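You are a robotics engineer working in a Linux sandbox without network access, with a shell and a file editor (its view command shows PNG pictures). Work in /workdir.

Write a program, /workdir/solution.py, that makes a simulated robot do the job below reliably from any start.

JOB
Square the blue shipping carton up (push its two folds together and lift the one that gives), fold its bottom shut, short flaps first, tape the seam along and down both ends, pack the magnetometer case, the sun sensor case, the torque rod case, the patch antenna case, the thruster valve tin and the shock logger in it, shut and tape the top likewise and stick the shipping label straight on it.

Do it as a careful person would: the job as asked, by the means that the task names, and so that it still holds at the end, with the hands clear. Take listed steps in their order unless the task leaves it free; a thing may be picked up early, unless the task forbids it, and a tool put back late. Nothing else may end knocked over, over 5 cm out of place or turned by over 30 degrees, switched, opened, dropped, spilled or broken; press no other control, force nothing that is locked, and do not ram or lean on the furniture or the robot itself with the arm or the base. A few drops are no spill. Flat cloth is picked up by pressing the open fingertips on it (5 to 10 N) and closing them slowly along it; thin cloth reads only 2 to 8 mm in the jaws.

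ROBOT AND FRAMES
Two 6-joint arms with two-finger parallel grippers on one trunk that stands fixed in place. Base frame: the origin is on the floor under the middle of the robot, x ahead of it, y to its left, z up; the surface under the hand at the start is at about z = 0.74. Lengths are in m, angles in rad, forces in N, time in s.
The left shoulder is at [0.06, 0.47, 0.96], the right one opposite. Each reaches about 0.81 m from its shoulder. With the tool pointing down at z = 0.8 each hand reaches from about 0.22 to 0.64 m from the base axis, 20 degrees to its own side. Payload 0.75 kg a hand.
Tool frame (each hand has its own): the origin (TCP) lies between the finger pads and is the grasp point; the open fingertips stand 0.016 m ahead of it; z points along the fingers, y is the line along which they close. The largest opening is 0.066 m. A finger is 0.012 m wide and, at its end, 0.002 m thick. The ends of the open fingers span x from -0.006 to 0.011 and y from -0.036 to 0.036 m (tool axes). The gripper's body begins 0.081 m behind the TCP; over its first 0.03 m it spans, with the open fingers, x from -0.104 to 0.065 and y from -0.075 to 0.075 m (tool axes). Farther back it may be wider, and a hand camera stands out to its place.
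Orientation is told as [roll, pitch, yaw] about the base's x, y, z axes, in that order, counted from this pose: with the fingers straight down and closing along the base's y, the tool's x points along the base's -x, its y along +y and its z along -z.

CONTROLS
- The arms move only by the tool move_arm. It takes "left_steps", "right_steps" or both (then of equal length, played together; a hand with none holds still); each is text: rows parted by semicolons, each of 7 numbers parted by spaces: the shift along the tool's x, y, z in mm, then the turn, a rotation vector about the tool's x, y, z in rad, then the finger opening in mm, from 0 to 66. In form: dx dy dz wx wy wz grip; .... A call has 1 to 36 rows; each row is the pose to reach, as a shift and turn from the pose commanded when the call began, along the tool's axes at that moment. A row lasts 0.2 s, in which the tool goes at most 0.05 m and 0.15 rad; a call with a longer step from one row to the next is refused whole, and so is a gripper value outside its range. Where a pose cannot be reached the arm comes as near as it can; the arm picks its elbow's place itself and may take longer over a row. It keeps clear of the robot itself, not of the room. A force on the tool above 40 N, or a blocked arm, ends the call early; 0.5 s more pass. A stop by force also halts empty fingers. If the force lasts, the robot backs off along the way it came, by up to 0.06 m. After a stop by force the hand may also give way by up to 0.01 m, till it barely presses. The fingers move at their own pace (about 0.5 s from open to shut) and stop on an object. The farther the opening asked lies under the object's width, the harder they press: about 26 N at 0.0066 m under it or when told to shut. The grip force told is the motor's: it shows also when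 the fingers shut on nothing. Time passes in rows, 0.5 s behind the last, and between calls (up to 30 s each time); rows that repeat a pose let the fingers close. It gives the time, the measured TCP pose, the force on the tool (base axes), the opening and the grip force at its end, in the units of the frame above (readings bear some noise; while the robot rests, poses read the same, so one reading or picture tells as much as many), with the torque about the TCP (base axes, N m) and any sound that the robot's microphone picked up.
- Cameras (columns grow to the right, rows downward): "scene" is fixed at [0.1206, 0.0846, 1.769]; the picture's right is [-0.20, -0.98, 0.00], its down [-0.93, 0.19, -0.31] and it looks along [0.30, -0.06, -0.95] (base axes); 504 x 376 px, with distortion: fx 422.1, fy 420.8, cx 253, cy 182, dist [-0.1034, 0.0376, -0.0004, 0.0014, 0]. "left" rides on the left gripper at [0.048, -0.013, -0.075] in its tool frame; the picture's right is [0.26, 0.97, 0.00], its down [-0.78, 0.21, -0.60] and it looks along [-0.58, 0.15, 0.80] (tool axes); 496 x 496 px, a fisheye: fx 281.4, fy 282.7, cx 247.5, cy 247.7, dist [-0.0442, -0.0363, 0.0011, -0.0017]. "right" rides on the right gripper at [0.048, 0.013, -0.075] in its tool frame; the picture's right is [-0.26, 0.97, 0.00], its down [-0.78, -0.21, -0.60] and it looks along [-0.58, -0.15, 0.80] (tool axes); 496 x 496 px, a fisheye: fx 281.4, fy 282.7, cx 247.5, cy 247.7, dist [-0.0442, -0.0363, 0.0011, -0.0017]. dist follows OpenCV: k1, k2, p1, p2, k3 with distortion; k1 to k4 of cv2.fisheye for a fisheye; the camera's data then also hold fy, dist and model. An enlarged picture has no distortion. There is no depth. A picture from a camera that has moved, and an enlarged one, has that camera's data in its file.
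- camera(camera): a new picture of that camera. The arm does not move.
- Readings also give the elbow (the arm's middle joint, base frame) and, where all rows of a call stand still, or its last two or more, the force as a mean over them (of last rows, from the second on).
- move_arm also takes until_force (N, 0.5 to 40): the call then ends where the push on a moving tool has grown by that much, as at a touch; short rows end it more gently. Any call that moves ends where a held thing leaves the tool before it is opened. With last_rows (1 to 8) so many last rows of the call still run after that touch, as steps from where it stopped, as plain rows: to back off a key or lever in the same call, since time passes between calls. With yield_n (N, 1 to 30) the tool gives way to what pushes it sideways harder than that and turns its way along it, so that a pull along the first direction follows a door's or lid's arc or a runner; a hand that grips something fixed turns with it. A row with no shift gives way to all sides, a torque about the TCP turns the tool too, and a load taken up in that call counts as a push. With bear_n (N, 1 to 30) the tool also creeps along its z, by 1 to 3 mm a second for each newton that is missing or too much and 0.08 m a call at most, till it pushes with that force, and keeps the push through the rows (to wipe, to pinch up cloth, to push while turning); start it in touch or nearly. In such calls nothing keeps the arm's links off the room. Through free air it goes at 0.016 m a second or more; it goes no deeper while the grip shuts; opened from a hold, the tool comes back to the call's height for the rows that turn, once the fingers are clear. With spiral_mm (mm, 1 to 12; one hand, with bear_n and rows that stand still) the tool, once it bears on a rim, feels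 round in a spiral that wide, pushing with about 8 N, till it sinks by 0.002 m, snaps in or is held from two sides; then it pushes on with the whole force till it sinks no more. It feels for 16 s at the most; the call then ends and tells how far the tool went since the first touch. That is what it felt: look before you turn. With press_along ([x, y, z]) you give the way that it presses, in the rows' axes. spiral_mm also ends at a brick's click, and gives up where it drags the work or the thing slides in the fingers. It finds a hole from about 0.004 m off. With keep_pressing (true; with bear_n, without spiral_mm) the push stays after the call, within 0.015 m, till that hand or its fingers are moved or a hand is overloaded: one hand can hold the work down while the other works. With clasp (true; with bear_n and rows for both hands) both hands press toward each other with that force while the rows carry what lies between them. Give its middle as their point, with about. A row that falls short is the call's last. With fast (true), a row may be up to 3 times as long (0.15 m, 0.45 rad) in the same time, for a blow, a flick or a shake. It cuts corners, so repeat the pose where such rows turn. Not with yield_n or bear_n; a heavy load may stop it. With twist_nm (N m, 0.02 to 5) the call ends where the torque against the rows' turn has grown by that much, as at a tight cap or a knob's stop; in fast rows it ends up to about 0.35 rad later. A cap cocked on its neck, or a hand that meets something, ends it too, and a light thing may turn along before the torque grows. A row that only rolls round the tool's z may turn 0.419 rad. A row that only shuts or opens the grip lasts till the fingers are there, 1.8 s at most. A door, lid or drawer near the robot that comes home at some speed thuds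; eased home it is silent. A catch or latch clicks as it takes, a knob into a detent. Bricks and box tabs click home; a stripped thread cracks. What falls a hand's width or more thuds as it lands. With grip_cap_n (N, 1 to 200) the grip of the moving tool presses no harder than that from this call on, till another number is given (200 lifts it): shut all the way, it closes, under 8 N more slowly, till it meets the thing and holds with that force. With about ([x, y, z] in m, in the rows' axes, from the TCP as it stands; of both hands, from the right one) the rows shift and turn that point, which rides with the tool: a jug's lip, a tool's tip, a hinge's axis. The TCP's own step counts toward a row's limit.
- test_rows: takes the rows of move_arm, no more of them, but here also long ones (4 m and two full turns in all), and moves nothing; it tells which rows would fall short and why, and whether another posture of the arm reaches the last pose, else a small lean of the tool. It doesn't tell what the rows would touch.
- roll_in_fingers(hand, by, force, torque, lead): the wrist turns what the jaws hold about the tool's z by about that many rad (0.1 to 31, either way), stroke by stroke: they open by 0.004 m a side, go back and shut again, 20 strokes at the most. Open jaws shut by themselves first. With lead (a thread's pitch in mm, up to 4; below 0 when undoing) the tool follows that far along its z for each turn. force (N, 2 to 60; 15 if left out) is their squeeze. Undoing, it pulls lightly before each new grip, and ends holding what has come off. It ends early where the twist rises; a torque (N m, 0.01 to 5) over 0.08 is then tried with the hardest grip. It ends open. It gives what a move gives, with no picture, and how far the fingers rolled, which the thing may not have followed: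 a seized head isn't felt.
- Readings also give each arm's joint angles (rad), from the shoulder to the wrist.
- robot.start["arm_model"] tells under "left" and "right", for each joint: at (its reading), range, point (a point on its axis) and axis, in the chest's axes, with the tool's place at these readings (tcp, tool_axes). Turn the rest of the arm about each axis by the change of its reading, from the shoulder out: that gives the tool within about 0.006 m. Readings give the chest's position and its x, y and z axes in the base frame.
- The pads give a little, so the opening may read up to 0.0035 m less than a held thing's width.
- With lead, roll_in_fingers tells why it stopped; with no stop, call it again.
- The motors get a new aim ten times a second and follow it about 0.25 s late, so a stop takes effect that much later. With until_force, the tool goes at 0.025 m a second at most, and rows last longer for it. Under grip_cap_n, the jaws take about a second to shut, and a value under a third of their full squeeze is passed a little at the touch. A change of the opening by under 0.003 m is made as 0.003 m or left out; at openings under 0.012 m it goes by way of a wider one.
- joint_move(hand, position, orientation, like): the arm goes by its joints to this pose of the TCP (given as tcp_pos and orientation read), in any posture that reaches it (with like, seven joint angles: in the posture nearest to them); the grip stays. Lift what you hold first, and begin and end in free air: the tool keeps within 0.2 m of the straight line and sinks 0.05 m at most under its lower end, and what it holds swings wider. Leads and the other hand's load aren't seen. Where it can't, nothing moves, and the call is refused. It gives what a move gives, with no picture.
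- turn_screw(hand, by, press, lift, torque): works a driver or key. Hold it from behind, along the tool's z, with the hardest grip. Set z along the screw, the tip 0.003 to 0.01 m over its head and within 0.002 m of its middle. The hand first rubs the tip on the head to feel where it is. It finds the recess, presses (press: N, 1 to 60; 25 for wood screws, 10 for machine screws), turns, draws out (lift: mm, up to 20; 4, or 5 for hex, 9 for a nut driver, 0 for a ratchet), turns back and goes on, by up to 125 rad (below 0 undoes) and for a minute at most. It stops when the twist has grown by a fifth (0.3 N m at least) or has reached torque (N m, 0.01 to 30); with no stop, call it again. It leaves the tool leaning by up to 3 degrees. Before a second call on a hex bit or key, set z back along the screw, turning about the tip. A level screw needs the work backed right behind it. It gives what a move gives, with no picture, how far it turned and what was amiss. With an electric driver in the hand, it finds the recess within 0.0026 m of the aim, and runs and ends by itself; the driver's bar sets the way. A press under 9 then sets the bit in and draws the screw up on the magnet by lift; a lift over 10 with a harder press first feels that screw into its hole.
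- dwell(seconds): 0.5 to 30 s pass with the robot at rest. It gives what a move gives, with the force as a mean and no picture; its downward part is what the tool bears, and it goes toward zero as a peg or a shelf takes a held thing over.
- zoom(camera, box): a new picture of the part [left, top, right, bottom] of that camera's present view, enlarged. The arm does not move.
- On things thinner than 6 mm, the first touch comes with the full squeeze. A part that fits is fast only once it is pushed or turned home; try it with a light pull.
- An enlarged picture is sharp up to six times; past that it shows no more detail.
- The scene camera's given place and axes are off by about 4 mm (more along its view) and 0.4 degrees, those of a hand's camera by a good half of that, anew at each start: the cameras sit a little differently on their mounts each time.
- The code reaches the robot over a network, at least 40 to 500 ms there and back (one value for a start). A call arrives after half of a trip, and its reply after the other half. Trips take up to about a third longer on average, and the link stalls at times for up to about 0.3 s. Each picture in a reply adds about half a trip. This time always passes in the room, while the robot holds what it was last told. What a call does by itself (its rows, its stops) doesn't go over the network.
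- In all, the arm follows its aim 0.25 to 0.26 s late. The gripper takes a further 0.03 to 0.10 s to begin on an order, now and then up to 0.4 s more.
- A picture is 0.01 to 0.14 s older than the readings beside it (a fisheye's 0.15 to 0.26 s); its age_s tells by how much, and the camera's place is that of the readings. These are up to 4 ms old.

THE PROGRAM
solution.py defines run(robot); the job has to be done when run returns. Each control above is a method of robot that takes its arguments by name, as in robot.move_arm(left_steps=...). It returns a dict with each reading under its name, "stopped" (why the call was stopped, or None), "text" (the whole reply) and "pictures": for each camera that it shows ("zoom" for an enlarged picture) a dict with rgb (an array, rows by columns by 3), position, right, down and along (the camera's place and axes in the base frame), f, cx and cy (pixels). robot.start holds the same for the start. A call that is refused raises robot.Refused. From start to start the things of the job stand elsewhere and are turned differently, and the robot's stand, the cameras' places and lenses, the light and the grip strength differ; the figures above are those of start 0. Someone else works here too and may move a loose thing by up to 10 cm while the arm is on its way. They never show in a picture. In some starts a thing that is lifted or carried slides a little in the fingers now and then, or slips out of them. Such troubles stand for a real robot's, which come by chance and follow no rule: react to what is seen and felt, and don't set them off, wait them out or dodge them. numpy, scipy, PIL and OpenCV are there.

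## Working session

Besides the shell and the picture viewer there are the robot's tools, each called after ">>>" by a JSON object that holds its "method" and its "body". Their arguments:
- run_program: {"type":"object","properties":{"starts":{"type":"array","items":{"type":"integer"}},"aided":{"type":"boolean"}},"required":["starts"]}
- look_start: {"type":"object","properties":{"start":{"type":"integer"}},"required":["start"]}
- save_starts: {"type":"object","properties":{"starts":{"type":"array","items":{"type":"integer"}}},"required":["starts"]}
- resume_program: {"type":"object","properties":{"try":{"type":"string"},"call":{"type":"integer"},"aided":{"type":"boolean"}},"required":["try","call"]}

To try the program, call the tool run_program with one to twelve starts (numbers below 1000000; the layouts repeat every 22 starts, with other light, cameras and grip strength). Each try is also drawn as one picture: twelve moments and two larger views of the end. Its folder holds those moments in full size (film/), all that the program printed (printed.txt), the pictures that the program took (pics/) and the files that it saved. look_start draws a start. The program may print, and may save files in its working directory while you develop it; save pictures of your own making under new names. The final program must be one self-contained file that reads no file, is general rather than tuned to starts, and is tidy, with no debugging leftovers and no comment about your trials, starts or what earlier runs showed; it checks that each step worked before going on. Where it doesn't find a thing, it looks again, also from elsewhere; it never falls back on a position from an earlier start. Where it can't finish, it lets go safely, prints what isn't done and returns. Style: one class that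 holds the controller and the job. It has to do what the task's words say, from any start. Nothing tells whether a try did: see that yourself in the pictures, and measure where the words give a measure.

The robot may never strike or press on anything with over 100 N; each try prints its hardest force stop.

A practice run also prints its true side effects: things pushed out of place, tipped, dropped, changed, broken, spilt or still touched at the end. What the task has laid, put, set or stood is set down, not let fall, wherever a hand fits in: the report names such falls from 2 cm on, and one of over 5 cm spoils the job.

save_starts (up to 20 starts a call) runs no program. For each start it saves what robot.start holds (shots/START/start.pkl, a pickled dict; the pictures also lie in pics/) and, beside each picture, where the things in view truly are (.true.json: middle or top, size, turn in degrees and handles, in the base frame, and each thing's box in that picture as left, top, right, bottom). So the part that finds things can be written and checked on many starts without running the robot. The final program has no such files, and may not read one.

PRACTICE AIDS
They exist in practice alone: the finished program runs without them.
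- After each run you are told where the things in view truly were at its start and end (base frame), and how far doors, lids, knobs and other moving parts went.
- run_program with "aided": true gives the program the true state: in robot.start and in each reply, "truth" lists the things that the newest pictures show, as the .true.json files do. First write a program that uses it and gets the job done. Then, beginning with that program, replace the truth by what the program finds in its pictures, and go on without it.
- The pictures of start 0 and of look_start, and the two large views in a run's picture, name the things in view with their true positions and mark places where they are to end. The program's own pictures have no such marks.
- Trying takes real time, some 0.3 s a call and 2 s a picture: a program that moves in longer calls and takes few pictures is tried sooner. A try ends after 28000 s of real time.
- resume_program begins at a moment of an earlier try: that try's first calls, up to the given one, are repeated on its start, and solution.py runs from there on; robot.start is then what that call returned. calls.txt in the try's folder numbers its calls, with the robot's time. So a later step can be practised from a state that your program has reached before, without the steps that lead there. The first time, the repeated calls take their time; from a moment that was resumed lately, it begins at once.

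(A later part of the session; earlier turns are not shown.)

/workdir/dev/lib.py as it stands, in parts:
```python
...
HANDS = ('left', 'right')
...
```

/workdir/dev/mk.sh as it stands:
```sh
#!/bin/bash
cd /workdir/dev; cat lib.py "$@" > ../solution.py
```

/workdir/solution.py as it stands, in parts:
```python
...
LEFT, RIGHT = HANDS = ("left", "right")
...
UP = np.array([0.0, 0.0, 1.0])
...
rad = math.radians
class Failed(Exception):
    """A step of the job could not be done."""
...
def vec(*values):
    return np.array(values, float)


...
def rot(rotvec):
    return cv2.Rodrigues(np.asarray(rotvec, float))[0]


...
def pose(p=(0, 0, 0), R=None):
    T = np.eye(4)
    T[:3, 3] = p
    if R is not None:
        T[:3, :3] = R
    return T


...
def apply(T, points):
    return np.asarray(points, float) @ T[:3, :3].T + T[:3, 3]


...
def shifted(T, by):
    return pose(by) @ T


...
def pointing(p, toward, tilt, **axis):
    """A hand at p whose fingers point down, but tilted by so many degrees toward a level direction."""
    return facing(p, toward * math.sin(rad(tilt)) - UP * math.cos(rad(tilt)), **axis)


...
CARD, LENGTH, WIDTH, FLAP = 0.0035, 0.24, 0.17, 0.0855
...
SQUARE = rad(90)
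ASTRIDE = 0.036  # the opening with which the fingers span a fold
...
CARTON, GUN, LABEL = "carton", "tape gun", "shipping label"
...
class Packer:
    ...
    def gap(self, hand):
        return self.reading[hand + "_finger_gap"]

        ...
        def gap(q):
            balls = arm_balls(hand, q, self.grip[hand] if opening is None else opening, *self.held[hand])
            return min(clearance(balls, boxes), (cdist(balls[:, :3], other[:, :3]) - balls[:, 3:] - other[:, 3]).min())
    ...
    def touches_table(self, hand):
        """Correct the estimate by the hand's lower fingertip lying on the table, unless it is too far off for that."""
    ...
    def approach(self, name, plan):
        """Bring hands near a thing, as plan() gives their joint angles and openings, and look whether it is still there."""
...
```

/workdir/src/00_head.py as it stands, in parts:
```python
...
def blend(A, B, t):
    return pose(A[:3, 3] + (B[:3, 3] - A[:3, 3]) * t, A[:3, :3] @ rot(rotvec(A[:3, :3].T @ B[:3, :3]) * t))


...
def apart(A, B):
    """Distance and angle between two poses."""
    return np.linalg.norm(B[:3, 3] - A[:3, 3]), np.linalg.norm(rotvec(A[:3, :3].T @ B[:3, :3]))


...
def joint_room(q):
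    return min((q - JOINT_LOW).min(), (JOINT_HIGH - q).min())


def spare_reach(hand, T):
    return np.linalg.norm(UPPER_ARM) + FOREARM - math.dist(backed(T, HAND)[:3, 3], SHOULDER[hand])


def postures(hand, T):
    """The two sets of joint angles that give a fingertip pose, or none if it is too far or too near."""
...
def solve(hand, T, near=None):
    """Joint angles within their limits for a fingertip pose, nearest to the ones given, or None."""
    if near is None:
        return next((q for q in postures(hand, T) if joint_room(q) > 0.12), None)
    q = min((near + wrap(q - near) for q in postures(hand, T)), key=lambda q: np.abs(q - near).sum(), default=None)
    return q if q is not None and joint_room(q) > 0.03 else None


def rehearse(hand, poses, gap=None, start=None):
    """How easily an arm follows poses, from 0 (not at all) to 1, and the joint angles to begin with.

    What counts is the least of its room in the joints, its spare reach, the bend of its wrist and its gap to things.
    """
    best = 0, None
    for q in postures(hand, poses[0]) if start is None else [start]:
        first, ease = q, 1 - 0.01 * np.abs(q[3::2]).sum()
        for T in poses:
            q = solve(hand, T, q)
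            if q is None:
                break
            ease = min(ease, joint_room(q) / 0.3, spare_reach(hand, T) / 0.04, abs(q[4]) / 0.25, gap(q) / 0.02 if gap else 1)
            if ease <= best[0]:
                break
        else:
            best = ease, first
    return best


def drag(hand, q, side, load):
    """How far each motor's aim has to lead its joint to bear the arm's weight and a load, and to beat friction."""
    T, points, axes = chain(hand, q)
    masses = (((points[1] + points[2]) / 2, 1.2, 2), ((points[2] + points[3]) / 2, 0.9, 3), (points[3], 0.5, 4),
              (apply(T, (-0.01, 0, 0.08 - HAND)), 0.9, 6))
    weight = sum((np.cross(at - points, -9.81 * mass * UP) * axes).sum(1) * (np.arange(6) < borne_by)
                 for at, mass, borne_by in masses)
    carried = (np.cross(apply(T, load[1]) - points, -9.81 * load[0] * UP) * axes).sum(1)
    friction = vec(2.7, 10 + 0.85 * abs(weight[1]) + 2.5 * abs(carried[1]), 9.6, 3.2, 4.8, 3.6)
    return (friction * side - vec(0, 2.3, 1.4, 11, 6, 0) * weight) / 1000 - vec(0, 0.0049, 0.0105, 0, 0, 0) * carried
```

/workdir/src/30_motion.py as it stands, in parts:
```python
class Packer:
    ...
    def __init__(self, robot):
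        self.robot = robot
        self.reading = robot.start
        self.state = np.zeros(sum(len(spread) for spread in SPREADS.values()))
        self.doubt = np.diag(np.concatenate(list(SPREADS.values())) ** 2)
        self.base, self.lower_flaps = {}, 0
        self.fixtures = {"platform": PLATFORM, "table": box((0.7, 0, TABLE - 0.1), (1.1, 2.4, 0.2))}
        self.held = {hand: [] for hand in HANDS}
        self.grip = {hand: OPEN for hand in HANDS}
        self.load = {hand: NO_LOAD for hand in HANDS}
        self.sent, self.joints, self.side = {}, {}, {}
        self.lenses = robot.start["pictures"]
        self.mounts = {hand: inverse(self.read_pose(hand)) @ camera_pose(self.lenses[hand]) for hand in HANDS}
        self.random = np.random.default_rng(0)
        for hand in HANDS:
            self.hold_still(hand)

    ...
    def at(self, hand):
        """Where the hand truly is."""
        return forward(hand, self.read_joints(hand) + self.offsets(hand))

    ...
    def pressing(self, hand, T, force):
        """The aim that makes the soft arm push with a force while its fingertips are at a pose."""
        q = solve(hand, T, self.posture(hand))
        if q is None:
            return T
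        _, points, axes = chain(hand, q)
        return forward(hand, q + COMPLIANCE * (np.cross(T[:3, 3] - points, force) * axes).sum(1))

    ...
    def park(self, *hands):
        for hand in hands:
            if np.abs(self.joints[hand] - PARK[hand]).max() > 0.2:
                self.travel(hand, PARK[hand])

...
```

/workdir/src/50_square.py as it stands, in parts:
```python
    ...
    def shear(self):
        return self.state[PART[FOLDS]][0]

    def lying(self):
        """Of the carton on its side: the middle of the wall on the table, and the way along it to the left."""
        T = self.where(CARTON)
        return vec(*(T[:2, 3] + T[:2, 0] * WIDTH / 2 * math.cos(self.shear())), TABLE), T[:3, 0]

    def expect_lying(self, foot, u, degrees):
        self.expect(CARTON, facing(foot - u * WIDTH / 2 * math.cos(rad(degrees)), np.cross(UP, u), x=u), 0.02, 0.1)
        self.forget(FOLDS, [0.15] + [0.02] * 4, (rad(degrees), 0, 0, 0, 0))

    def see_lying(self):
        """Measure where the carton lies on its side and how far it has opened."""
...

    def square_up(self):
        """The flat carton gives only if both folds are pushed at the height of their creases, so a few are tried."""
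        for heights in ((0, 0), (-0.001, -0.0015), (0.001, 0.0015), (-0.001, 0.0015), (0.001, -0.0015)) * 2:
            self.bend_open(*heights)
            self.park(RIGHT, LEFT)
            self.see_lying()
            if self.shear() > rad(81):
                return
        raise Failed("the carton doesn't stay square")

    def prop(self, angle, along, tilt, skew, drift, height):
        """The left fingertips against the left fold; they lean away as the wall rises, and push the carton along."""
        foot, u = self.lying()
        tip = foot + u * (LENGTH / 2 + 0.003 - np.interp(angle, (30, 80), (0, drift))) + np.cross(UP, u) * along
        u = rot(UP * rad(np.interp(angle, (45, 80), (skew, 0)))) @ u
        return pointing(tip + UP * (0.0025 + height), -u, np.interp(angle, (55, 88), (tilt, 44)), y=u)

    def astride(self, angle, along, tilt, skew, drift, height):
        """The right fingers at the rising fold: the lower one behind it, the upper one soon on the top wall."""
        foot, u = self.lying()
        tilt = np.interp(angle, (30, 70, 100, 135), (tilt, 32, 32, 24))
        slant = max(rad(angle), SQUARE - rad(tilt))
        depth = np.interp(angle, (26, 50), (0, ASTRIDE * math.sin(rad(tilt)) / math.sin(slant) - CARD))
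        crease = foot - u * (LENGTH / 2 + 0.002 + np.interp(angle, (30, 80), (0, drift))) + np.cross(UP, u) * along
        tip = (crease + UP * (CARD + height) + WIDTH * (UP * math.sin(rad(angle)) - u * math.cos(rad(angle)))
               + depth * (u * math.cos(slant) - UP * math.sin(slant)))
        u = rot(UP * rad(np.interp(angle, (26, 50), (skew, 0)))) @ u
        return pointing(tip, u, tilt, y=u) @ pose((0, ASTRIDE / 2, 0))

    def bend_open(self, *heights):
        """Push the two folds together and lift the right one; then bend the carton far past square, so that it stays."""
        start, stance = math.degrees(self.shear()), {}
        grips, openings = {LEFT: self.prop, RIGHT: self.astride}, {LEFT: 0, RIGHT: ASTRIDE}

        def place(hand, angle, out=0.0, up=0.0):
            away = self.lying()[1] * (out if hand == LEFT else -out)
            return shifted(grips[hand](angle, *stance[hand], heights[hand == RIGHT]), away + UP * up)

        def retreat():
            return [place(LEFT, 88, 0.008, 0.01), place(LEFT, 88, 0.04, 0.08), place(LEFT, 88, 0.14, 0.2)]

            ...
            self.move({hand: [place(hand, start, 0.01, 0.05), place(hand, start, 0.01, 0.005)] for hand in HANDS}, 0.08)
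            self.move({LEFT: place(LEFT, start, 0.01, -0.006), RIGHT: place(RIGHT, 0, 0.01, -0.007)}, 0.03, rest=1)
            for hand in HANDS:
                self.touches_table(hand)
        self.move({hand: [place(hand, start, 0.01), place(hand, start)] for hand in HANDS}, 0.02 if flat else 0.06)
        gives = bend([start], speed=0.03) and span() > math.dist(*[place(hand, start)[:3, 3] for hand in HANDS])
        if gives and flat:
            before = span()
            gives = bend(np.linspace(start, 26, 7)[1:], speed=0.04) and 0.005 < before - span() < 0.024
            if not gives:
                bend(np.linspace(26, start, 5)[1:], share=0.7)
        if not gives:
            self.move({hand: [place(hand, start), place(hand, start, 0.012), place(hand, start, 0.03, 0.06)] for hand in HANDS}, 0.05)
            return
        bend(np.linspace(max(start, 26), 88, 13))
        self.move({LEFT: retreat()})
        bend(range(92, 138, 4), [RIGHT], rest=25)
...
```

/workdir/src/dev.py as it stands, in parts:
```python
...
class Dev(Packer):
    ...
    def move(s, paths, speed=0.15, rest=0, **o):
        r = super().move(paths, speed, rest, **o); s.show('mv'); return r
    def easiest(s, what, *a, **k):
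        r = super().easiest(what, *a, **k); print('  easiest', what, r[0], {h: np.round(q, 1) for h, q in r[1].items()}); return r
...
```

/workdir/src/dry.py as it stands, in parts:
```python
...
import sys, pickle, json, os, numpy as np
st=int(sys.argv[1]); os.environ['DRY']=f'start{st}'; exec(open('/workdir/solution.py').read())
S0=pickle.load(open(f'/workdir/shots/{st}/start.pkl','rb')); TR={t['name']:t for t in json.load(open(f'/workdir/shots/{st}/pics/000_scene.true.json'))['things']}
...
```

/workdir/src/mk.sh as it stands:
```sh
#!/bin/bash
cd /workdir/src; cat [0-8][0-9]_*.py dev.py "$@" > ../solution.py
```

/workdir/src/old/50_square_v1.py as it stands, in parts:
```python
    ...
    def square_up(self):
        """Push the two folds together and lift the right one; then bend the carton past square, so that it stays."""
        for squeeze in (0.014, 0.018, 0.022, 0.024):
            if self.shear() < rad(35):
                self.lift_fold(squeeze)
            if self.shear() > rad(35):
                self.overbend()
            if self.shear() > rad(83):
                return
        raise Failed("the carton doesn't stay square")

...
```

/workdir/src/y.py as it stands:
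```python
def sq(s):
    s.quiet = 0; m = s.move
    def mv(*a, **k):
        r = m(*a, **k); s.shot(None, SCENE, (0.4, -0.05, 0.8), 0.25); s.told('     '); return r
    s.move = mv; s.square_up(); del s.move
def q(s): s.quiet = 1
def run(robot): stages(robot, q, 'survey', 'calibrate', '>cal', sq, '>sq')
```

View /workdir/runs/063_start0/film.png

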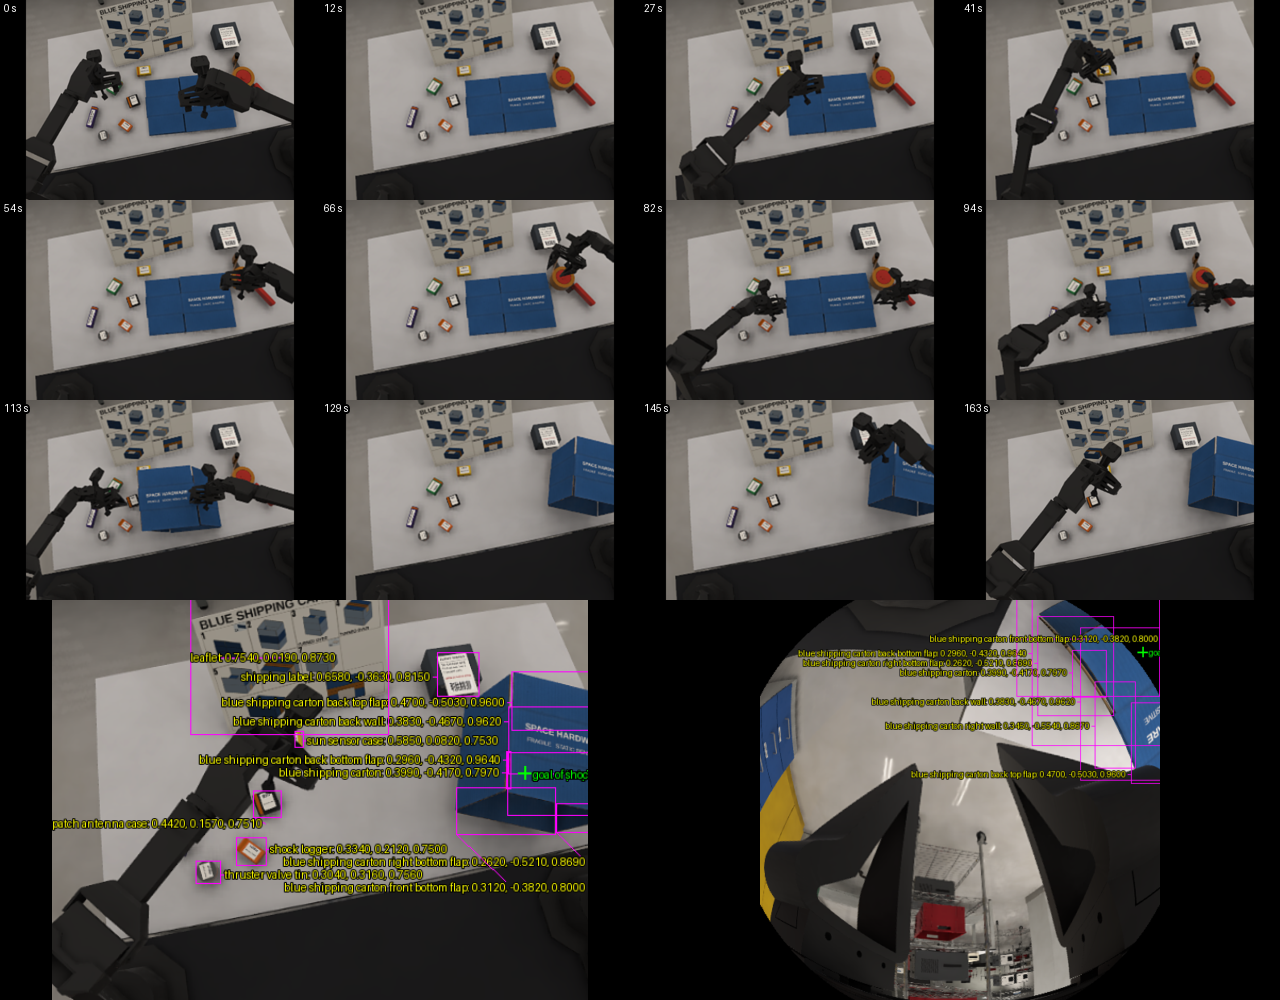

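```bash
cd /workdir/runs; for s in 9 14 7; do sed -n '/== sq/,$p' 063_start$s/log.txt | grep -v ' fit \|^  File\|^    [~a-z]' | sed 's/truth ([^)]*)//; s/stopped in row//; s/: the force on the tool passed its limit//; s/(the readings.*| l/l/; s/gun (.*//; s/[a-z]*f=[-0-9]* //g' | cut -c1-150 | awk '/^\[/{printf "\n%s",$0;next}{printf "%s",$0}' | sed 's/  */ /g' | head -32; echo; done
```

```text
== sq easiest reach the folds [-0.035, 28, 0, 0.04] {'l': (0.93, [-0.9, 0.5, 1.9, -0.5, 0.4, -0.7])} easiest reach the folds [0.035, 20, -45, 0.04] {'r': (0.79, [0.1, 0.2, 2.2, 0.6, 0.6, 0.2])}
[50] t=84 mv | l [0.339 0.059 0.748] e[-3 0 0] F[-4 3 3] g0.0 | r [ 0.408 -0.362 0.76 ] e[-3 0 -1] F[2 1 2] g36.0 lw=2 bw=178 
[52] t=86 mv | l [0.341 0.056 0.739] e[-1 -3 2] F[-5 8 9] g0.0 | r [ 0.409 -0.363 0.746] e[-2 -1 3] F[-13 -5 19] g36.4 lw=2 bw=178 
[54] t=89 mv | l [0.345 0.051 0.742] e[0 1 0] F[-4 6 2] g0.0 | r [ 0.408 -0.354 0.756] e[ 0 -2 1] F[ 4 -1 -3] g36.0 lw=2 bw=178 
[56] t=91 mv | l [0.356 0.048 0.747] e[ 4 20 -18] F[-4 26 0] g0.0 | r [ 0.402 -0.355 0.753] e[ 8 -21 -1] F[ 3 -24 7] g38.9 lw=2 bw=178 
[58] t=94 mv | l [0.355 0.051 0.746] e[ 5 18 -13] F[ 0 15 0] g0.0 | r [ 0.399 -0.338 0.822] e[ 8 -15 3] F[ 1 -16 0] g37.4 lw=26 bw=154 
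[60] t=100 mv | l [0.367 0.018 0.741] e[ 10 15 -10] F[ 1 14 2] g0.0 | r [ 0.362 -0.231 0.921] e[16 4 33] F[-3 -6 34] g34.2 lw=87 bw=93 rw=87 
[62] t=103 mv | l [0.317 0.145 0.94 ] e[ 2 0 -2] F[ 3 -4 -1] g0.0 | r [ 0.361 -0.228 0.922] e[15 7 34] F[-4 -6 34] g33.8 lw=87 bw=93 rw=87 
[64] t=107 STOP 15 (right hand) at 40 N l [0.316 0.147 0.94 ] e[ 0 2 -2] F[-2 0 -2] g0.0 | r [ 0.33 -0.128 0.871] e[11 6 35] F[1 1 4] g36.0
[65] t=108 mv | l [0.316 0.147 0.94 ] e[ 0 2 -2] F[-1 0 -1] g0.0 | r [ 0.33 -0.128 0.871] e[0 0 0] F[-1 0 1] g36.0 lw=87 bw=45 rw=135 
[67] t=112 mv | l [0.316 0.147 0.941] e[ 0 1 -2] F[-1 0 0] g0.0 | r [ 0.345 -0.213 0.896] e[-1 2 2] F[ 3 2 -1] g36.0 lw=87 bw=58 rw=122 
[69] t=115 mv | l [0.316 0.147 0.941] e[ 1 1 -2] F[-1 1 -1] g0.0 | r [ 0.372 -0.278 0.986] e[-1 0 0] F[ 0 1 -5] g36.4 lw=87 bw=84 rw=96 Traceback (most recent call last): ~~~~^^^ ~~~~~~~~~~~^^<run_path>.Failed: the carton is nowhere to be seen
[100] t=148 end | l [0.154 0.611 1.046] e[4 0 3] F[1 0 1] g0.0 | r [ 0.402 -0.082 1.028] e[2 1 0] F[1 2 2] g36.4
== sq easiest reach the folds [0, 28, 0, 0.086] {'l': (0.98, [-0.7, 0.3, 2.3, -1.0, 0.3, -0.0])} easiest reach the folds [0.035, 20, -45, 0.086] {'r': (0.46, [0.5, 0.3, 2.1, 0.4, 0.5, 0.7])}
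[50] t=86 mv | l [0.312 0.172 0.748] e[0 0 0] F[-2 3 2] g0.0 | r [ 0.401 -0.243 0.761] e[-1 -1 1] F[1 0 2] g36.0 bw=178 lw=2 
[52] t=88 mv | l [0.315 0.169 0.741] e[ 2 -3 4] F[-6 8 13] g0.0 | r [ 0.402 -0.243 0.748] e[ 0 -1 5] F[-11 -9 22] g37.7 bw=178 lw=2 
[54] t=91 mv | l [0.316 0.165 0.741] e[ 1 2 -1] F[-3 6 3] g0.0 | r [ 0.403 -0.235 0.756] e[ 3 -2 0] F[-3 -5 3] g36.4 bw=178 lw=2 
[56] t=93 mv | l [0.321 0.162 0.744] e[ -1 20 -15] F[-4 26 -2] g0.0 | r [ 0.402 -0.235 0.756] e[ 13 -22 -3] F[ 3 -27 -3] g40.5 bw=178 lw=2 
[58] t=97 mv | l [0.322 0.162 0.743] e[ 1 16 -11] F[-2 18 2] g0.0 | r [ 0.396 -0.22 0.821] e[ 12 -18 0] F[ 2 -21 2] g38.8 bw=155 lw=25 
[60] t=101 STOP 14 (left hand) at 40 N l [0.329 0.14 0.741] e[-10 68 -9] F[-4 16 4] g0.0 | r [ 0.389 -0.215 0.859] e[ 37 -57 -24] F[ 5 -8 6] g3
[62] t=102 mv | l [0.329 0.143 0.741] e[0 3 0] F[-3 5 3] g0.0 | r [ 0.388 -0.214 0.858] e[ 0 -1 0] F[ 0 -2 0] g36.7 bw=141 lw=39 
[64] t=104 STOP 3 (left hand) at 40 N l [0.333 0.133 0.742] e[ 32 -81 -201] F[0 1 0] g0.0 | r [ 0.394 -0.222 0.858] e[ 6 -9 -1] F[ 2 -3 2] g36.7
[65] t=105 mv | l [0.333 0.134 0.742] e[0 1 0] F[0 1 0] g0.0 | r [ 0.394 -0.222 0.858] e[ 6 -9 -1] F[ 3 -2 1] g36.7 bw=141 lw=39 
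[67] t=108 STOP 8 (right hand) at 44 N l [0.334 0.135 0.741] e[0 1 0] F[-4 7 8] g0.0 | r [ 0.387 -0.193 0.888] e[ 57 -135 58] F[ 3 -1 1] g38.8
[68] t=109 mv | l [0.334 0.135 0.741] e[0 1 0] F[-3 4 6] g0.0 | r [ 0.388 -0.194 0.887] e[ 1 -1 -1] F[ 0 -1 0] g38.8 bw=128 lw=52 
[70] t=111 STOP 5 (right hand) at 52 N l [0.334 0.135 0.741] e[0 2 0] F[-3 6 8] g0.0 | r [ 0.395 -0.179 0.897] e[ 41 -41 7] F[2 0 1] g36.0
[71] t=112 mv | l [0.334 0.135 0.741] e[0 2 0] F[-2 4 6] g0.0 | r [ 0.395 -0.18 0.896] e[ 0 -1 -1] F[-2 -2 -1] g36.0 bw=123 lw=57 
[73] t=116 mv | l [0.333 0.136 0.741] e[0 2 0] F[0 0 2] g0.0 | r [ 0.38 -0.2 0.986] e[1 1 0] F[ 1 1 -3] g35.7 bw=160 lw=20 easiest reach the folds [0.035, 28, 0, 0.051] {'l': (0.99, [-0.8, 0.3, 2.2, -0.9, 0.3, -0.2])} easiest reach the folds [0.035, 28, 0, 0.051] {'r': (0.99, [0.3, 0.2, 2.0, 0.6, 0.9, -0.3])}
[84] t=140 mv | l [0.307 0.129 0.741] e[2 5 0] F[-7 16 20] g0.0 | r [ 0.382 -0.257 0.809] e[3 2 0] F[-3 -2 2] g36.0 bw=160 lw=20 rw=20 
[86] t=142 mv | l [0.307 0.121 0.744] e[ -2 16 -11] F[-5 23 0] g0.0 | r [ 0.382 -0.257 0.809] e[ 13 -13 1] F[ 3 -19 9] g38.4 bw=160 lw=20 rw=20 
[88] t=145 STOP 7 (left hand) at 42 N l [0.31 0.111 0.742] e[-6 46 -7] F[-5 11 2] g0.0 | r [ 0.383 -0.24 0.861] e[ 36 -80 -20] F[ 2 -5 5] g36.4
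[90] t=147 mv | l [0.311 0.112 0.742] e[0 2 0] F[0 2 0] g0.0 | r [ 0.382 -0.24 0.859] e[0 0 0] F[ 1 -1 0] g36.0 bw=142 lw=38 rw=20 
[92] t=150 mv | l [0.288 0.211 0.94 ] e[ 0 0 -1] F[ 4 -3 -1] g0.0 | r [ 0.383 -0.241 0.861] e[ 2 -1 2] F[ 0 -1 0] g35.7 bw=160 lw=20 rw=20 
[95] t=161 mv | l [0.287 0.212 0.941] e[-1 2 -1] F[ 2 -2 -1] g0.0 | r [ 0.334 -0.055 0.829] e[2 2 1] F[-1 -4 2] g35.7 bw=160 lw=20 rw=20 
[97] t=165 mv | l [0.287 0.212 0.941] e[-1 2 -1] F[ 2 -1 -1] g0.0 | r [ 0.348 -0.139 0.889] e[0 0 0] F[ 6 3 -2] g35.7 bw=160 lw=20 rw=20 
[99] t=168 mv | l [0.287 0.212 0.941] e[-1 2 -1] F[ 1 -2 -1] g0.0 | r [ 0.369 -0.203 0.985] e[0 0 1] F[ 0 1 -4] g35.7 bw=160 lw=20 rw=20 easiest reach the folds [0.035, 28, 0, 0.041] {'l': (0.96, [-0.8, 0.3, 2.2, -0.9, 0.3, -0.2])} easiest reach the folds [0.035, 28, 0, 0.041] {'r': (0.99, [0.3, 0.2, 2.0, 0.6, 1.0, -0.3])}
[110] t=192 mv | l [0.299 0.114 0.744] e[0 0 0] F[-2 3 2] g0.0 | r [ 0.379 -0.266 0.814] e[1 0 1] F[-3 -2 1] g35.7 bw=160 lw=20 rw=20 
[112] t=194 mv | l [0.3 0.111 0.746] e[ -3 15 -12] F[-6 23 0] g0.0 | r [ 0.377 -0.265 0.814] e[ 10 -13 2] F[ 3 -18 10] g38.4 bw=159 lw=21 rw=20 
[114] t=198 mv | l [0.308 0.077 0.741] e[ 0 12 -9] F[ 0 11 3] g0.0 | r [ 0.356 -0.153 0.925] e[15 7 40] F[-2 -5 31] g33.0 bw=91 lw=89 rw=89 
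[116] t=201 mv | l [0.279 0.211 0.943] e[ 0 1 -1] F[ 4 -4 -1] g0.0 | r [ 0.355 -0.15 0.925] e[14 10 40] F[-1 -5 32] g32.6 bw=90 lw=90 rw=90 
[119] t=210 mv | l [0.278 0.213 0.942] e[-1 3 -1] F[ 3 -2 0] g0.0 | r [ 0.34 -0.048 0.873] e[15 9 41] F[ -5 -13 30] g34.7 bw=45 lw=90 rw=135 
[121] t=214 mv | l [0.277 0.213 0.942] e[-2 3 -1] F[ 2 -2 -1] g0.0 | r [ 0.343 -0.136 0.897] e[0 3 4] F[3 5 2] g35.4 bw=56 lw=90 rw=124 
[123] t=218 mv | l [0.277 0.213 0.942] e[-2 3 -1] F[ 2 -2 -1] g0.0 | r [ 0.364 -0.201 0.987] e[ 0 1 -1] F[ 0 1 -3] g36.0 bw=84 lw=90 rw=96 Traceback (most recent call last): ~~~~^^^ ~~~~~~~~~~~^^<run_path>.Failed: the carton is nowhere to be seen
[153] t=260 end | l [0.446 0.079 1.039] e[ 1 -2 -1] F[-7 7 -4] g0.0 | r [ 0.149 -0.609 1.043] e[-2 2 0] F[ 1 -2 1] g35.7
== sq easiest reach the folds [-0.035, 20, -25, 0.11] {'l': (0.58, [-0.6, 0.3, 2.2, -0.5, 0.5, -0.3])} easiest reach the folds [0.035, 28, -25, 0.11] {'r': (0.98, [0.4, 0.8, 1.3, 0.6, 1.1, -0.1])}
[50] t=89 mv | l [0.34 0.202 0.748] e[-2 1 1] F[1 0 2] g0.0 | r [ 0.528 -0.181 0.765] e[0 0 1] F[3 1 2] g35.8 lw=2 bw=178 rw=2 
[52] t=91 mv | l [0.34 0.202 0.741] e[-2 1 5] F[-12 14 20] g0.0 | r [ 0.529 -0.181 0.751] e[1 1 6] F[-5 -4 10] g35.8 lw=2 bw=178 rw=2 
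[54] t=94 mv | l [0.349 0.194 0.741] e[ 1 2 -1] F[-4 5 2] g0.0 | r [ 0.524 -0.175 0.757] e[ 1 -2 -1] F[ 8 2 -4] g36.2 lw=2 bw=178 rw=2 
[56] t=97 mv | l [0.359 0.193 0.746] e[ -7 17 -14] F[-11 25 0] g0.0 | r [ 0.519 -0.181 0.754] e[ 25 -41 -1] F[ 11 -22 5] g39.0 lw=2 bw=178 rw=2 
[58] t=100 mv | l [0.358 0.194 0.745] e[ -4 14 -11] F[-6 16 1] g0.0 | r [ 0.511 -0.167 0.823] e[ 23 -31 6] F[ 4 -18 3] g38.1 lw=26 bw=154 rw=2 
[60] t=104 STOP 11 (left hand) at 42 N l [0.378 0.168 0.741] e[-37 74 -10] F[-2 3 1] g0.0 | r [ 0.514 -0.174 0.858] e[ 44 -46 -13] F[7 1 1] g36.5
[62] t=106 mv | l [0.378 0.171 0.741] e[-1 2 -1] F[-1 5 7] g0.0 | r [ 0.514 -0.175 0.856] e[ 1 -2 0] F[7 1 0] g36.2 lw=36 bw=144 rw=2 
[64] t=108 STOP 3 (left hand) at 40 N l [0.382 0.161 0.742] e[ 51 -56 -201] F[-2 -2 2] g0.0 | r [ 0.519 -0.184 0.855] e[ 6 -10 -1] F[ 4 -1 0] 
[65] t=109 mv | l [0.382 0.162 0.741] e[0 0 0] F[-2 2 0] g0.0 | r [ 0.519 -0.185 0.854] e[ 6 -11 -1] F[ 1 -1 0] g35.8 lw=35 bw=145 rw=2 
[67] t=112 STOP 13 (right hand) at 46 N l [0.383 0.164 0.741] e[0 3 0] F[-5 7 11] g0.0 | r [ 0.478 -0.12 0.912] e[ 61 -72 86] F[4 1 2] g35.8
[68] t=113 mv | l [0.383 0.164 0.741] e[0 3 0] F[-2 3 8] g0.0 | r [ 0.478 -0.121 0.912] e[ 0 -1 0] F[ 1 -1 0] g35.8 lw=67 bw=113 rw=67 
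[70] t=116 STOP 7 (right hand) at 47 N l [0.383 0.165 0.741] e[0 3 0] F[-4 5 9] g0.0 | r [ 0.475 -0.11 0.913] e[ 9 4 29] F[-2 -2 0] g35.8
[71] t=117 mv | l [0.383 0.165 0.741] e[0 3 0] F[-2 3 8] g0.0 | r [ 0.475 -0.11 0.913] e[ 0 -1 -1] F[ 1 -1 0] g35.8 lw=72 bw=108 rw=72 
[73] t=120 mv | l [0.383 0.165 0.742] e[0 3 0] F[-1 1 3] g0.0 | r [ 0.511 -0.17 0.984] e[-1 -1 -2] F[-9 -4 -3] g35.8 lw=18 bw=162 rw=72 easiest reach the folds [-0.035, 28, -25, 0.081] {'l': (0.92, [-0.6, 0.4, 2.1, -0.8, 0.5, 0.0])} easiest reach the folds [0.035, 28, 0, 0.081] {'r': (0.99, [0.3, 0.8, 1.0, 0.5, 1.5, -0.3])}
[84] t=147 mv | l [0.382 0.168 0.741] e[-2 5 0] F[-11 13 14] g0.0 | r [ 0.527 -0.208 0.804] e[-1 -1 1] F[ 9 3 -2] g35.8 lw=18 bw=162 rw=18 
[86] t=150 mv | l [0.393 0.164 0.745] e[ -3 16 -12] F[-10 18 -3] g0.0 | r [ 0.52 -0.21 0.798] e[ 17 -32 3] F[ 5 -17 5] g37.8 lw=16 bw=164 rw=18 
[88] t=155 mv | l [0.431 0.104 0.742] e[ 2 19 -8] F[-7 16 10] g0.0 | r [ 0.486 -0.138 0.923] e[14 2 52] F[11 1 28] g33.9 lw=87 bw=93 rw=87 
[90] t=158 mv | l [0.353 0.217 0.94 ] e[ 1 4 -1] F[ 4 -2 -2] g0.0 | r [ 0.484 -0.135 0.923] e[11 5 53] F[ 8 1 29] g33.9 lw=88 bw=92 rw=88 
[93] t=167 mv | l [0.352 0.217 0.94 ] e[ 0 4 -2] F[ 3 -2 -2] g0.0 | r [ 0.442 -0.055 0.872] e[17 2 47] F[ -6 -12 29] g34.9 lw=88 bw=45 rw=135 
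[95] t=171 mv | l [0.352 0.217 0.94 ] e[-1 5 -1] F[ 2 -2 -2] g0.0 | r [ 0.468 -0.118 0.893] e[-1 7 10] F[-5 -1 5] g35.2 lw=88 bw=55 rw=125 
[97] t=175 mv | l [0.351 0.217 0.94 ] e[-1 4 -1] F[ 1 -1 -2] g0.0 | r [ 0.512 -0.183 0.981] e[-1 0 -3] F[-8 -3 -3] g35.8 lw=88 bw=86 rw=94 Traceback (most recent call last): ~~~~^^^ ~~~~~~~~~~~^^<run_path>.Failed: the carton is nowhere to be seen
[125] t=217 end | l [0.494 0.13 1.025] e[ 4 4 -3] F[-5 4 -1] g0.0 | r [ 0.15 -0.61 1.041] e[ 0 1 -2] F[ 1 -1 1] g35.8
```

```bash
cd /workdir/src; python3 - <<'EOF'
s=open('50_square.py').read()
s=s[:s.index("    def square_up(self)")]+'''    def square_up(self):
        """The flat carton gives only if both folds are pushed at the height of their creases, so a few are tried."""
        for heights in ((0, 0), (-0.001, -0.0015), (0.001, 0.0015), (-0.001, 0.0015), (0.001, -0.0015)) * 2:
            if self.shear() < rad(15):
                self.lift_fold(heights)
            if self.shear() > rad(15):
                self.overbend()
            if self.shear() > rad(81):
                return
        raise Failed("the carton doesn't stay square")

    def at_fold(self, hand, angle, out=0.0, up=0.0):
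        """A hand at its fold when the carton is sheared to so many degrees.

        The left fingers prop their fold, and in the end push the carton along. Of the right ones the lower is at
        the crease, or, with some depth, behind the wall while the upper is on the top.
        """
        (foot, u), (along, tilt, skew, drift, height, depth) = self.lying(), self.stance[hand]
        foot = foot + np.cross(UP, u) * along - u * np.interp(angle, (64, 80), (0, drift)) + UP * (height + up)
        skewed = rot(UP * rad(np.interp(angle, (50, 80), (skew, 0)))) @ u
        if hand == LEFT:
            tip = foot + u * (LENGTH / 2 + 0.004 + out) + UP * np.interp(angle, (54, 64), (0.0025, 0.012))
            return pointing(tip, -skewed, np.interp(angle, (70, 88), (tilt, 44)), y=skewed)
        tilt = np.interp(angle, (30, 70, 100, 135), (tilt, 32, 32, 24))
        slant = max(rad(angle), SQUARE - rad(tilt))
        tip = (foot - u * (LENGTH / 2 + 0.003 + out) + UP * CARD + WIDTH * (UP * math.sin(rad(angle)) - u * math.cos(rad(angle)))
               + depth * (ASTRIDE * math.sin(rad(tilt)) / math.sin(slant) - CARD) * (u * math.cos(slant) - UP * math.sin(slant)))
        return pointing(tip, skewed, tilt, y=skewed) @ pose((0, ASTRIDE / 2, 0))

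    def reach_folds(self, ends, drifts, heights, depth):
        """Bring the hands beside the folds, each held so that it can follow its fold up to an angle."""
        start = math.degrees(self.shear())

        def sweep(hand, choice):
            self.stance[hand] = choice
            end = ends[hand == RIGHT]
            return {hand: [self.at_fold(hand, start, 0.012, 0.05), self.at_fold(hand, start, 0.012)]
                    + [self.at_fold(hand, angle) for angle in np.linspace(start, end, 8)] + [self.at_fold(hand, end, 0.06, 0.1)]}

        def plan():
            goals = {}
            for hand, height, opening in zip(HANDS, heights, (0, ASTRIDE)):
                choices = [(along, tilt, skew, drift, height, depth) for tilt in (28, 20) for skew in (0, -25, 25, -45, 45)
                           for drift in (drifts if hand == LEFT else self.stance[LEFT][3:4]) for along in (0, 0.035, -0.035)]
                self.stance[hand], q = self.easiest("reach the folds", choices, lambda choice: sweep(hand, choice),
                                                    CARTON, "table", opening=opening)
                goals[hand] = q[hand], opening
            return goals

        self.approach(CARTON, plan)
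        return math.degrees(self.shear())

    def bend(self, angles, share=1.0, hands=HANDS, speed=0.06, rest=0):
        """Follow the folds through some angles, pushing with a share of the force that this takes."""
        paths, u = {hand: [] for hand in hands}, self.lying()[1]
        for angle in angles:
            inward = np.interp(angle, (12, 26, 60, 80, 88, 105, 135), (19, 15, 8, 8, 18, 16, 10))
            force = share * rot(np.cross(UP, u) * rad(angle)) @ (u * inward + UP * np.interp(angle, (2, 90, 135), (0, 6.5, 9)))
            for hand in hands:
                paths[hand].append(self.pressing(hand, self.at_fold(hand, angle), force if hand == RIGHT else -u * (force @ u)))
        return self.move(paths, speed, rest)

    def leave_folds(self, degrees):
        """Draw the hands back, with the carton sheared by about so much, and see how it rests."""
        foot, u = self.lying()
        for hand, away in ((RIGHT, -u), (LEFT, u)):
            self.move({hand: [shifted(self.at(hand), away * out + UP * up) for out, up in ((0.006, 0.004), (0.03, 0.07))]}, 0.08)
        self.expect_lying(foot - u * self.stance[LEFT][3], u, degrees)
        self.park(RIGHT, LEFT)
        self.see_lying()

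    def lift_fold(self, heights):
        """Push the two folds together and lift the right one."""
        def span():
            return math.dist(self.at(LEFT)[:3, 3], apply(self.at(RIGHT), (0, -ASTRIDE / 2, 0)))

        start = self.reach_folds((66, 75), [0], heights, 0)
        self.move({hand: [self.at_fold(hand, start, 0.01, 0.05), self.at_fold(hand, 1, 0.01, 0.003)] for hand in HANDS}, 0.08)
        self.move({hand: self.at_fold(hand, 0, 0.01, -0.006) for hand in HANDS}, 0.012, rest=1)
        for hand in HANDS:
            self.touches_table(hand)
        self.move({hand: [self.at_fold(hand, start, 0.01), self.at_fold(hand, start)] for hand in HANDS}, 0.02)
        gives = self.bend([start], speed=0.03) and span() > LENGTH + WIDTH - 0.015
        if gives:
            before = span()
            gives = self.bend(np.linspace(start, 26, 7)[1:], speed=0.04) and 0.005 < before - span() < 0.024
            if gives and self.bend(range(30, 76, 5)):
                self.bend((68, 60, 52, 44), 0.2)
            else:
                self.bend(np.linspace(26, start, 5), 0.6)
        self.leave_folds(38 if gives else start)

    def overbend(self):
        """Bend the carton far past square, as it springs back by some 50 degrees."""
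        drift = np.clip(self.lying()[0][1] + 0.04, 0.04, 0.11)
        start = self.reach_folds((88, 135), drift + vec(0, 0.04, -0.04), (0, 0), 1) - 2
        self.move({hand: [self.at_fold(hand, start, 0.012, 0.05), self.at_fold(hand, start, 0.012)] for hand in HANDS}, 0.06)
        if self.bend([start], 0.5) and self.bend(np.linspace(start + 4, 88, 14)):
            self.move({LEFT: [self.at_fold(LEFT, 88, out, up) for out, up in ((0.008, 0.004), (0.06, 0.1), (0.14, 0.15))]})
            if self.bend(range(92, 138, 4), 1, [RIGHT], rest=25):
                self.bend(range(132, 95, -6), 0.6, [RIGHT])
                self.bend((92, 86), 0.1, [RIGHT])
        self.leave_folds(85)
'''
open('50_square.py','w').write(s)
s=open('30_motion.py').read().replace("self.sent, self.joints, self.side = {}, {}, {}","self.sent, self.joints, self.side, self.stance = {}, {}, {}, {}"); open('30_motion.py','w').write(s)
EOF
cat > dry_more.py <<'EOF'
import textwrap
_SRC=open('/workdir/solution.py').read()
def patch(name,*pairs):
    i=_SRC.index('    def '+name+'('); m=re.search(r'\n(    def |    # ---|\S)',_SRC[i+8:]); src=textwrap.dedent(_SRC[i:i+8+m.start()])
    for a,b in pairs:
        assert a in src,(name,a); src=src.replace(a,b)
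    exec(src,globals()); setattr(Packer,name,globals()[name])
patch('lift_fold',(' and span() > LENGTH + WIDTH - 0.015',''),(' and 0.005 < before - span() < 0.024',''))
EOF
sed -i 's/def restore(s, path): s.__dict__.update(pickle.load(open(path, .rb.)))/def restore(s, path):\n        f = Packer.__new__(Packer); f.hold_still = lambda h: None\n        try: Packer.__init__(f, s.robot)\n        except Exception: pass\n        del f.hold_still; s.__dict__.update(f.__dict__); s.__dict__.update(pickle.load(open(path, "rb")))/' dev.py
sed -i 's/^def run.*/def run(robot): stages(robot, q, sq, ">sq", load="cal")/' y.py
./mk.sh y.py; sed -i 's/load="cal"/load=None/; s/q, sq, ">sq"/q, "survey", sq, ">sq"/' ../solution.py; for i in $(seq 0 19); do ./dry.py $i 2>&1 | grep -v '^==\|checkpoint\|^  fit' | cut -c1-150 | sed 's/easiest reach the folds//; s/\[[-0-9., ]*\])}/)/' | tr '\n' ' '; echo; done; grep checkpoint ../runs/063*/log.txt
```

```text
   [0.035, 28, 0, 0, 0, 0] {'l': (0.98, )    [0.035, 28, 0, 0, 0, 0] {'r': (0.99, )    [0.035, 28, 0, 0.08, 0, 1] {'l': (0.98, )    [0, 28, 0, 0.08, 0, 1] {'r': (0.99, ) dry end 0 93.10000000000002 
   [0, 28, 0, 0, 0, 0] {'l': (0.99, )    [0.035, 28, -25, 0, 0, 0] {'r': (0.99, )    [0.035, 28, 0, 0.04, 0, 1] {'l': (0.99, )    [0, 28, 0, 0.04, 0, 1] {'r': (0.99, ) dry end 1 93.50000000000004 
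   [0, 28, 0, 0, 0, 0] {'l': (0.99, )    [0, 28, 0, 0, 0, 0] {'r': (0.99, )    [0, 28, 0, 0.11, 0, 1] {'l': (0.99, )    [0, 28, 0, 0.11, 0, 1] {'r': (0.99, ) dry end 2 95.10000000000001 
   [0, 28, 0, 0, 0, 0] {'l': (0.99, )    [0.035, 28, 45, 0, 0, 0] {'r': (0.95, )    [-0.035, 28, 0, 0.04, 0, 1] {'l': (0.99, )    [0, 28, 0, 0.04, 0, 1] {'r': (0.99, ) dry end 3 96.90000000000002 
   [0, 28, 0, 0, 0, 0] {'l': (0.99, )    [0, 28, -25, 0, 0, 0] {'r': (0.97, )    [0, 28, 0, 0.054, 0, 1] {'l': (0.99, )    [0, 28, 0, 0.054, 0, 1] {'r': (0.99, ) dry end 4 92.70000000000002 
   [0.035, 28, 0, 0, 0, 0] {'l': (0.99, )    [0, 28, 0, 0, 0, 0] {'r': (0.99, )    [0.035, 28, 0, 0.063, 0, 1] {'l': (0.99, )    [0, 28, 0, 0.063, 0, 1] {'r': (0.99, ) dry end 5 91.10000000000001 
   [-0.035, 28, 0, 0, 0, 0] {'l': (0.99, )    [0.035, 28, 0, 0, 0, 0] {'r': (0.92, )    [-0.035, 28, 0, 0.098, 0, 1] {'l': (0.99, )    [0, 28, 0, 0.098, 0, 1] {'r': (0.99, ) dry end 6 95.70000000000003 
   [0, 20, -45, 0, 0, 0] {'l': (0.96, )    [0.035, 28, -45, 0, 0, 0] {'r': (0.62, ) JUMP left 0.49462397980804385    [0, 28, -45, 0.11, 0, 1] {'l': (0.54, )    [0.035, 28, 0, 0.11, 0, 1] {'r': (0.83, ) Traceback (most recent call last):   File "<string>", line 1162, in stages   File "<string>", line 1191, in sq   File "<string>", line 992, in square_up   File "<string>", line 1083, in overbend   File "<string>", line 1046, in bend   File "<string>", line 1190, in mv   File "<string>", line 1145, in move   File "<string>", line 611, in move Failed: the left hand can't reach [0.33 0.14 0.75]  dry end 7 68.30000000000001 
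   [0.035, 20, 45, 0, 0, 0] {'l': (0.98, )    [0.035, 28, -45, 0, 0, 0] {'r': (0.94, )    [-0.035, 28, -45, 0.04, 0, 1] {'l': (0.62, )    [0, 28, 0, 0.04, 0, 1] {'r': (0.99, ) dry end 8 98.10000000000002 
   [-0.035, 28, 0, 0, 0, 0] {'l': (0.99, )    [0.035, 20, -45, 0, 0, 0] {'r': (0.6, )    [-0.035, 28, 0, 0.04, 0, 1] {'l': (0.91, )    [0, 28, 0, 0.04, 0, 1] {'r': (0.99, ) dry end 9 94.50000000000003 
   [0, 28, 0, 0, 0, 0] {'l': (0.99, )    [0, 28, 0, 0, 0, 0] {'r': (0.99, )    [0, 28, 0, 0.08, 0, 1] {'l': (0.99, )    [0, 28, 0, 0.08, 0, 1] {'r': (0.99, ) dry end 10 93.9 
   [0, 28, 0, 0, 0, 0] {'l': (0.99, )    [0, 28, 45, 0, 0, 0] {'r': (0.99, )    [0, 28, 0, 0.064, 0, 1] {'l': (0.99, )    [0, 28, 0, 0.064, 0, 1] {'r': (0.99, ) dry end 11 93.70000000000002 
   [0, 28, 0, 0, 0, 0] {'l': (0.99, )    [0.035, 28, 0, 0, 0, 0] {'r': (0.99, )    [0, 28, 0, 0.095, 0, 1] {'l': (0.99, )    [0, 28, 0, 0.095, 0, 1] {'r': (0.99, ) dry end 12 93.90000000000002 
   [0, 28, 0, 0, 0, 0] {'l': (0.98, )    [0.035, 28, 0, 0, 0, 0] {'r': (0.99, )    [0.035, 28, 0, 0.08, 0, 1] {'l': (0.73, )    [0, 28, 0, 0.08, 0, 1] {'r': (0.99, ) dry end 13 97.9 
   [0, 28, 0, 0, 0, 0] {'l': (0.99, )    [0.035, 20, -45, 0, 0, 0] {'r': (0.36, )    [0, 28, 0, 0.083, 0, 1] {'l': (0.99, )    [0, 28, 0, 0.083, 0, 1] {'r': (0.99, ) dry end 14 93.10000000000002 
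   [-0.035, 28, -45, 0, 0, 0] {'l': (0.66, )    [0.035, 28, 0, 0, 0, 0] {'r': (0.99, )    [-0.035, 28, -45, 0.1, 0, 1] {'l': (0.53, )    [0, 28, 0, 0.1, 0, 1] {'r': (0.99, ) dry end 15 97.50000000000001 
   [0, 28, 0, 0, 0, 0] {'l': (0.99, )    [0, 28, 0, 0, 0, 0] {'r': (0.99, )    [0, 28, 0, 0.08, 0, 1] {'l': (0.99, )    [0, 28, 0, 0.08, 0, 1] {'r': (0.99, ) dry end 16 98.10000000000002 
   [0, 28, 0, 0, 0, 0] {'l': (0.99, )    [0, 20, -25, 0, 0, 0] {'r': (0.99, )    [0.035, 28, 0, 0.04, 0, 1] {'l': (0.99, )    [0, 28, 0, 0.04, 0, 1] {'r': (0.99, ) dry end 17 100.9 
   [0.035, 28, 0, 0, 0, 0] {'l': (0.94, )    [0, 28, 0, 0, 0, 0] {'r': (0.99, )    [0.035, 28, 0, 0.08, 0, 1] {'l': (0.94, )    [0, 28, 0, 0.08, 0, 1] {'r': (0.99, ) dry end 18 92.90000000000003 
   [0, 28, 0, 0, 0, 0] {'l': (0.99, )    [0.035, 28, 0, 0, 0, 0] {'r': (0.99, )    [0, 28, 0, 0.095, 0, 1] {'l': (0.99, )    [0, 28, 0, 0.095, 0, 1] {'r': (0.99, ) dry end 19 93.50000000000001 
../runs/063_start0/log.txt:checkpoint cal call 45
../runs/063_start14/log.txt:checkpoint cal call 43
../runs/063_start7/log.txt:checkpoint cal call 43
../runs/063_start9/log.txt:checkpoint cal call 43
```

```bash
cd /workdir/src; python3 - <<'EOF'
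s=open('00_head.py').read()
old=s[s.index("    best = 0, None\n    for q in postures"):s.index("def drag(")]
new='''    best, steps = (0, None), [(poses[0], True)]
    for A, B in zip(poses, poses[1:]):
        parts = 1 + int(np.dot(apart(A, B), (16, 4)))
        steps += [(blend(A, B, k / parts), False) for k in range(1, parts)] + [(B, True)]
    for q in postures(hand, poses[0]) if start is None else [start]:
        first, ease = q, 1 - 0.01 * np.abs(q[3::2]).sum()
        for T, key in steps:
            q = solve(hand, T, q)
            if q is None:
                break
            ease = min(ease, joint_room(q) / 0.3, spare_reach(hand, T) / 0.04, q[4] * np.sign(first[4]) / 0.25,
                       gap(q) / 0.02 if gap and key else 1)
            if ease <= best[0]:
                break
        else:
            best = ease, first
    return best


'''
open('00_head.py','w').write(s.replace(old,new))
EOF
./mk.sh y.py; sed -i 's/load="cal"/load=None/; s/q, sq, ">sq"/q, "survey", sq, ">sq"/' ../solution.py; for i in 7 8 15; do ./dry.py $i 2>&1 | grep -v '^==\|checkpoint\|^  fit' | cut -c1-150 | sed 's/easiest reach the folds//' | tr '\n' ' '; echo; done
```

```text
   [0, 20, -45, 0, 0, 0] {'l': (0.96, [-0.7, 0.3, 2.2, -0.6, 0.6, -0.0])}    [0.035, 28, -45, 0, 0, 0] {'r': (0.62, [0.4, 0.7, 1.5, 0.6, 0.8, 0.2])} JUMP left 0.49462397980804385    [0, 28, -45, 0.11, 0, 1] {'l': (0.53, [-0.6, 0.3, 2.2, 2.2, -0.6, -2.8])}    [0.035, 28, 0, 0.11, 0, 1] {'r': (0.83, [0.5, 0.8, 1.0, 0.5, 1.5, -0.2])} Traceback (most recent call last):   File "<string>", line 1166, in stages   File "<string>", line 1195, in sq   File "<string>", line 996, in square_up   File "<string>", line 1087, in overbend   File "<string>", line 1050, in bend   File "<string>", line 1194, in mv   File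 "<string>", line 1149, in move   File "<string>", line 615, in move Failed: the left hand can't reach [0.33 0.14 0.75]  dry end 7 68.30000000000001 
   [0.035, 20, 45, 0, 0, 0] {'l': (0.98, [-0.9, 0.5, 1.9, 0.1, 0.5, -1.8])}    [0.035, 28, -45, 0, 0, 0] {'r': (0.94, [0.2, 0.1, 2.5, 1.1, 0.3, 0.0])}    [-0.035, 28, -45, 0.04, 0, 1] {'l': (0.62, [-0.6, 0.8, 1.2, -0.5, 1.2, 0.4])}    [0, 28, 0, 0.04, 0, 1] {'r': (0.99, [0.2, 0.1, 2.0, 0.6, 1.0, -0.1])} dry end 8 98.10000000000002 
   [-0.035, 28, -45, 0, 0, 0] {'l': (0.66, [-0.5, 0.8, 1.3, -0.5, 1.3, 0.5])}    [0.035, 28, 0, 0, 0, 0] {'r': (0.99, [0.3, 0.2, 2.2, 0.8, 0.6, -0.3])}    [-0.035, 28, -45, 0.1, 0, 1] {'l': (0.53, [-0.5, 0.8, 1.3, -0.5, 1.3, 0.5])}    [0, 28, 0, 0.1, 0, 1] {'r': (0.99, [0.4, 0.2, 2.0, 0.6, 0.9, 0.1])} dry end 15 97.50000000000001 
```

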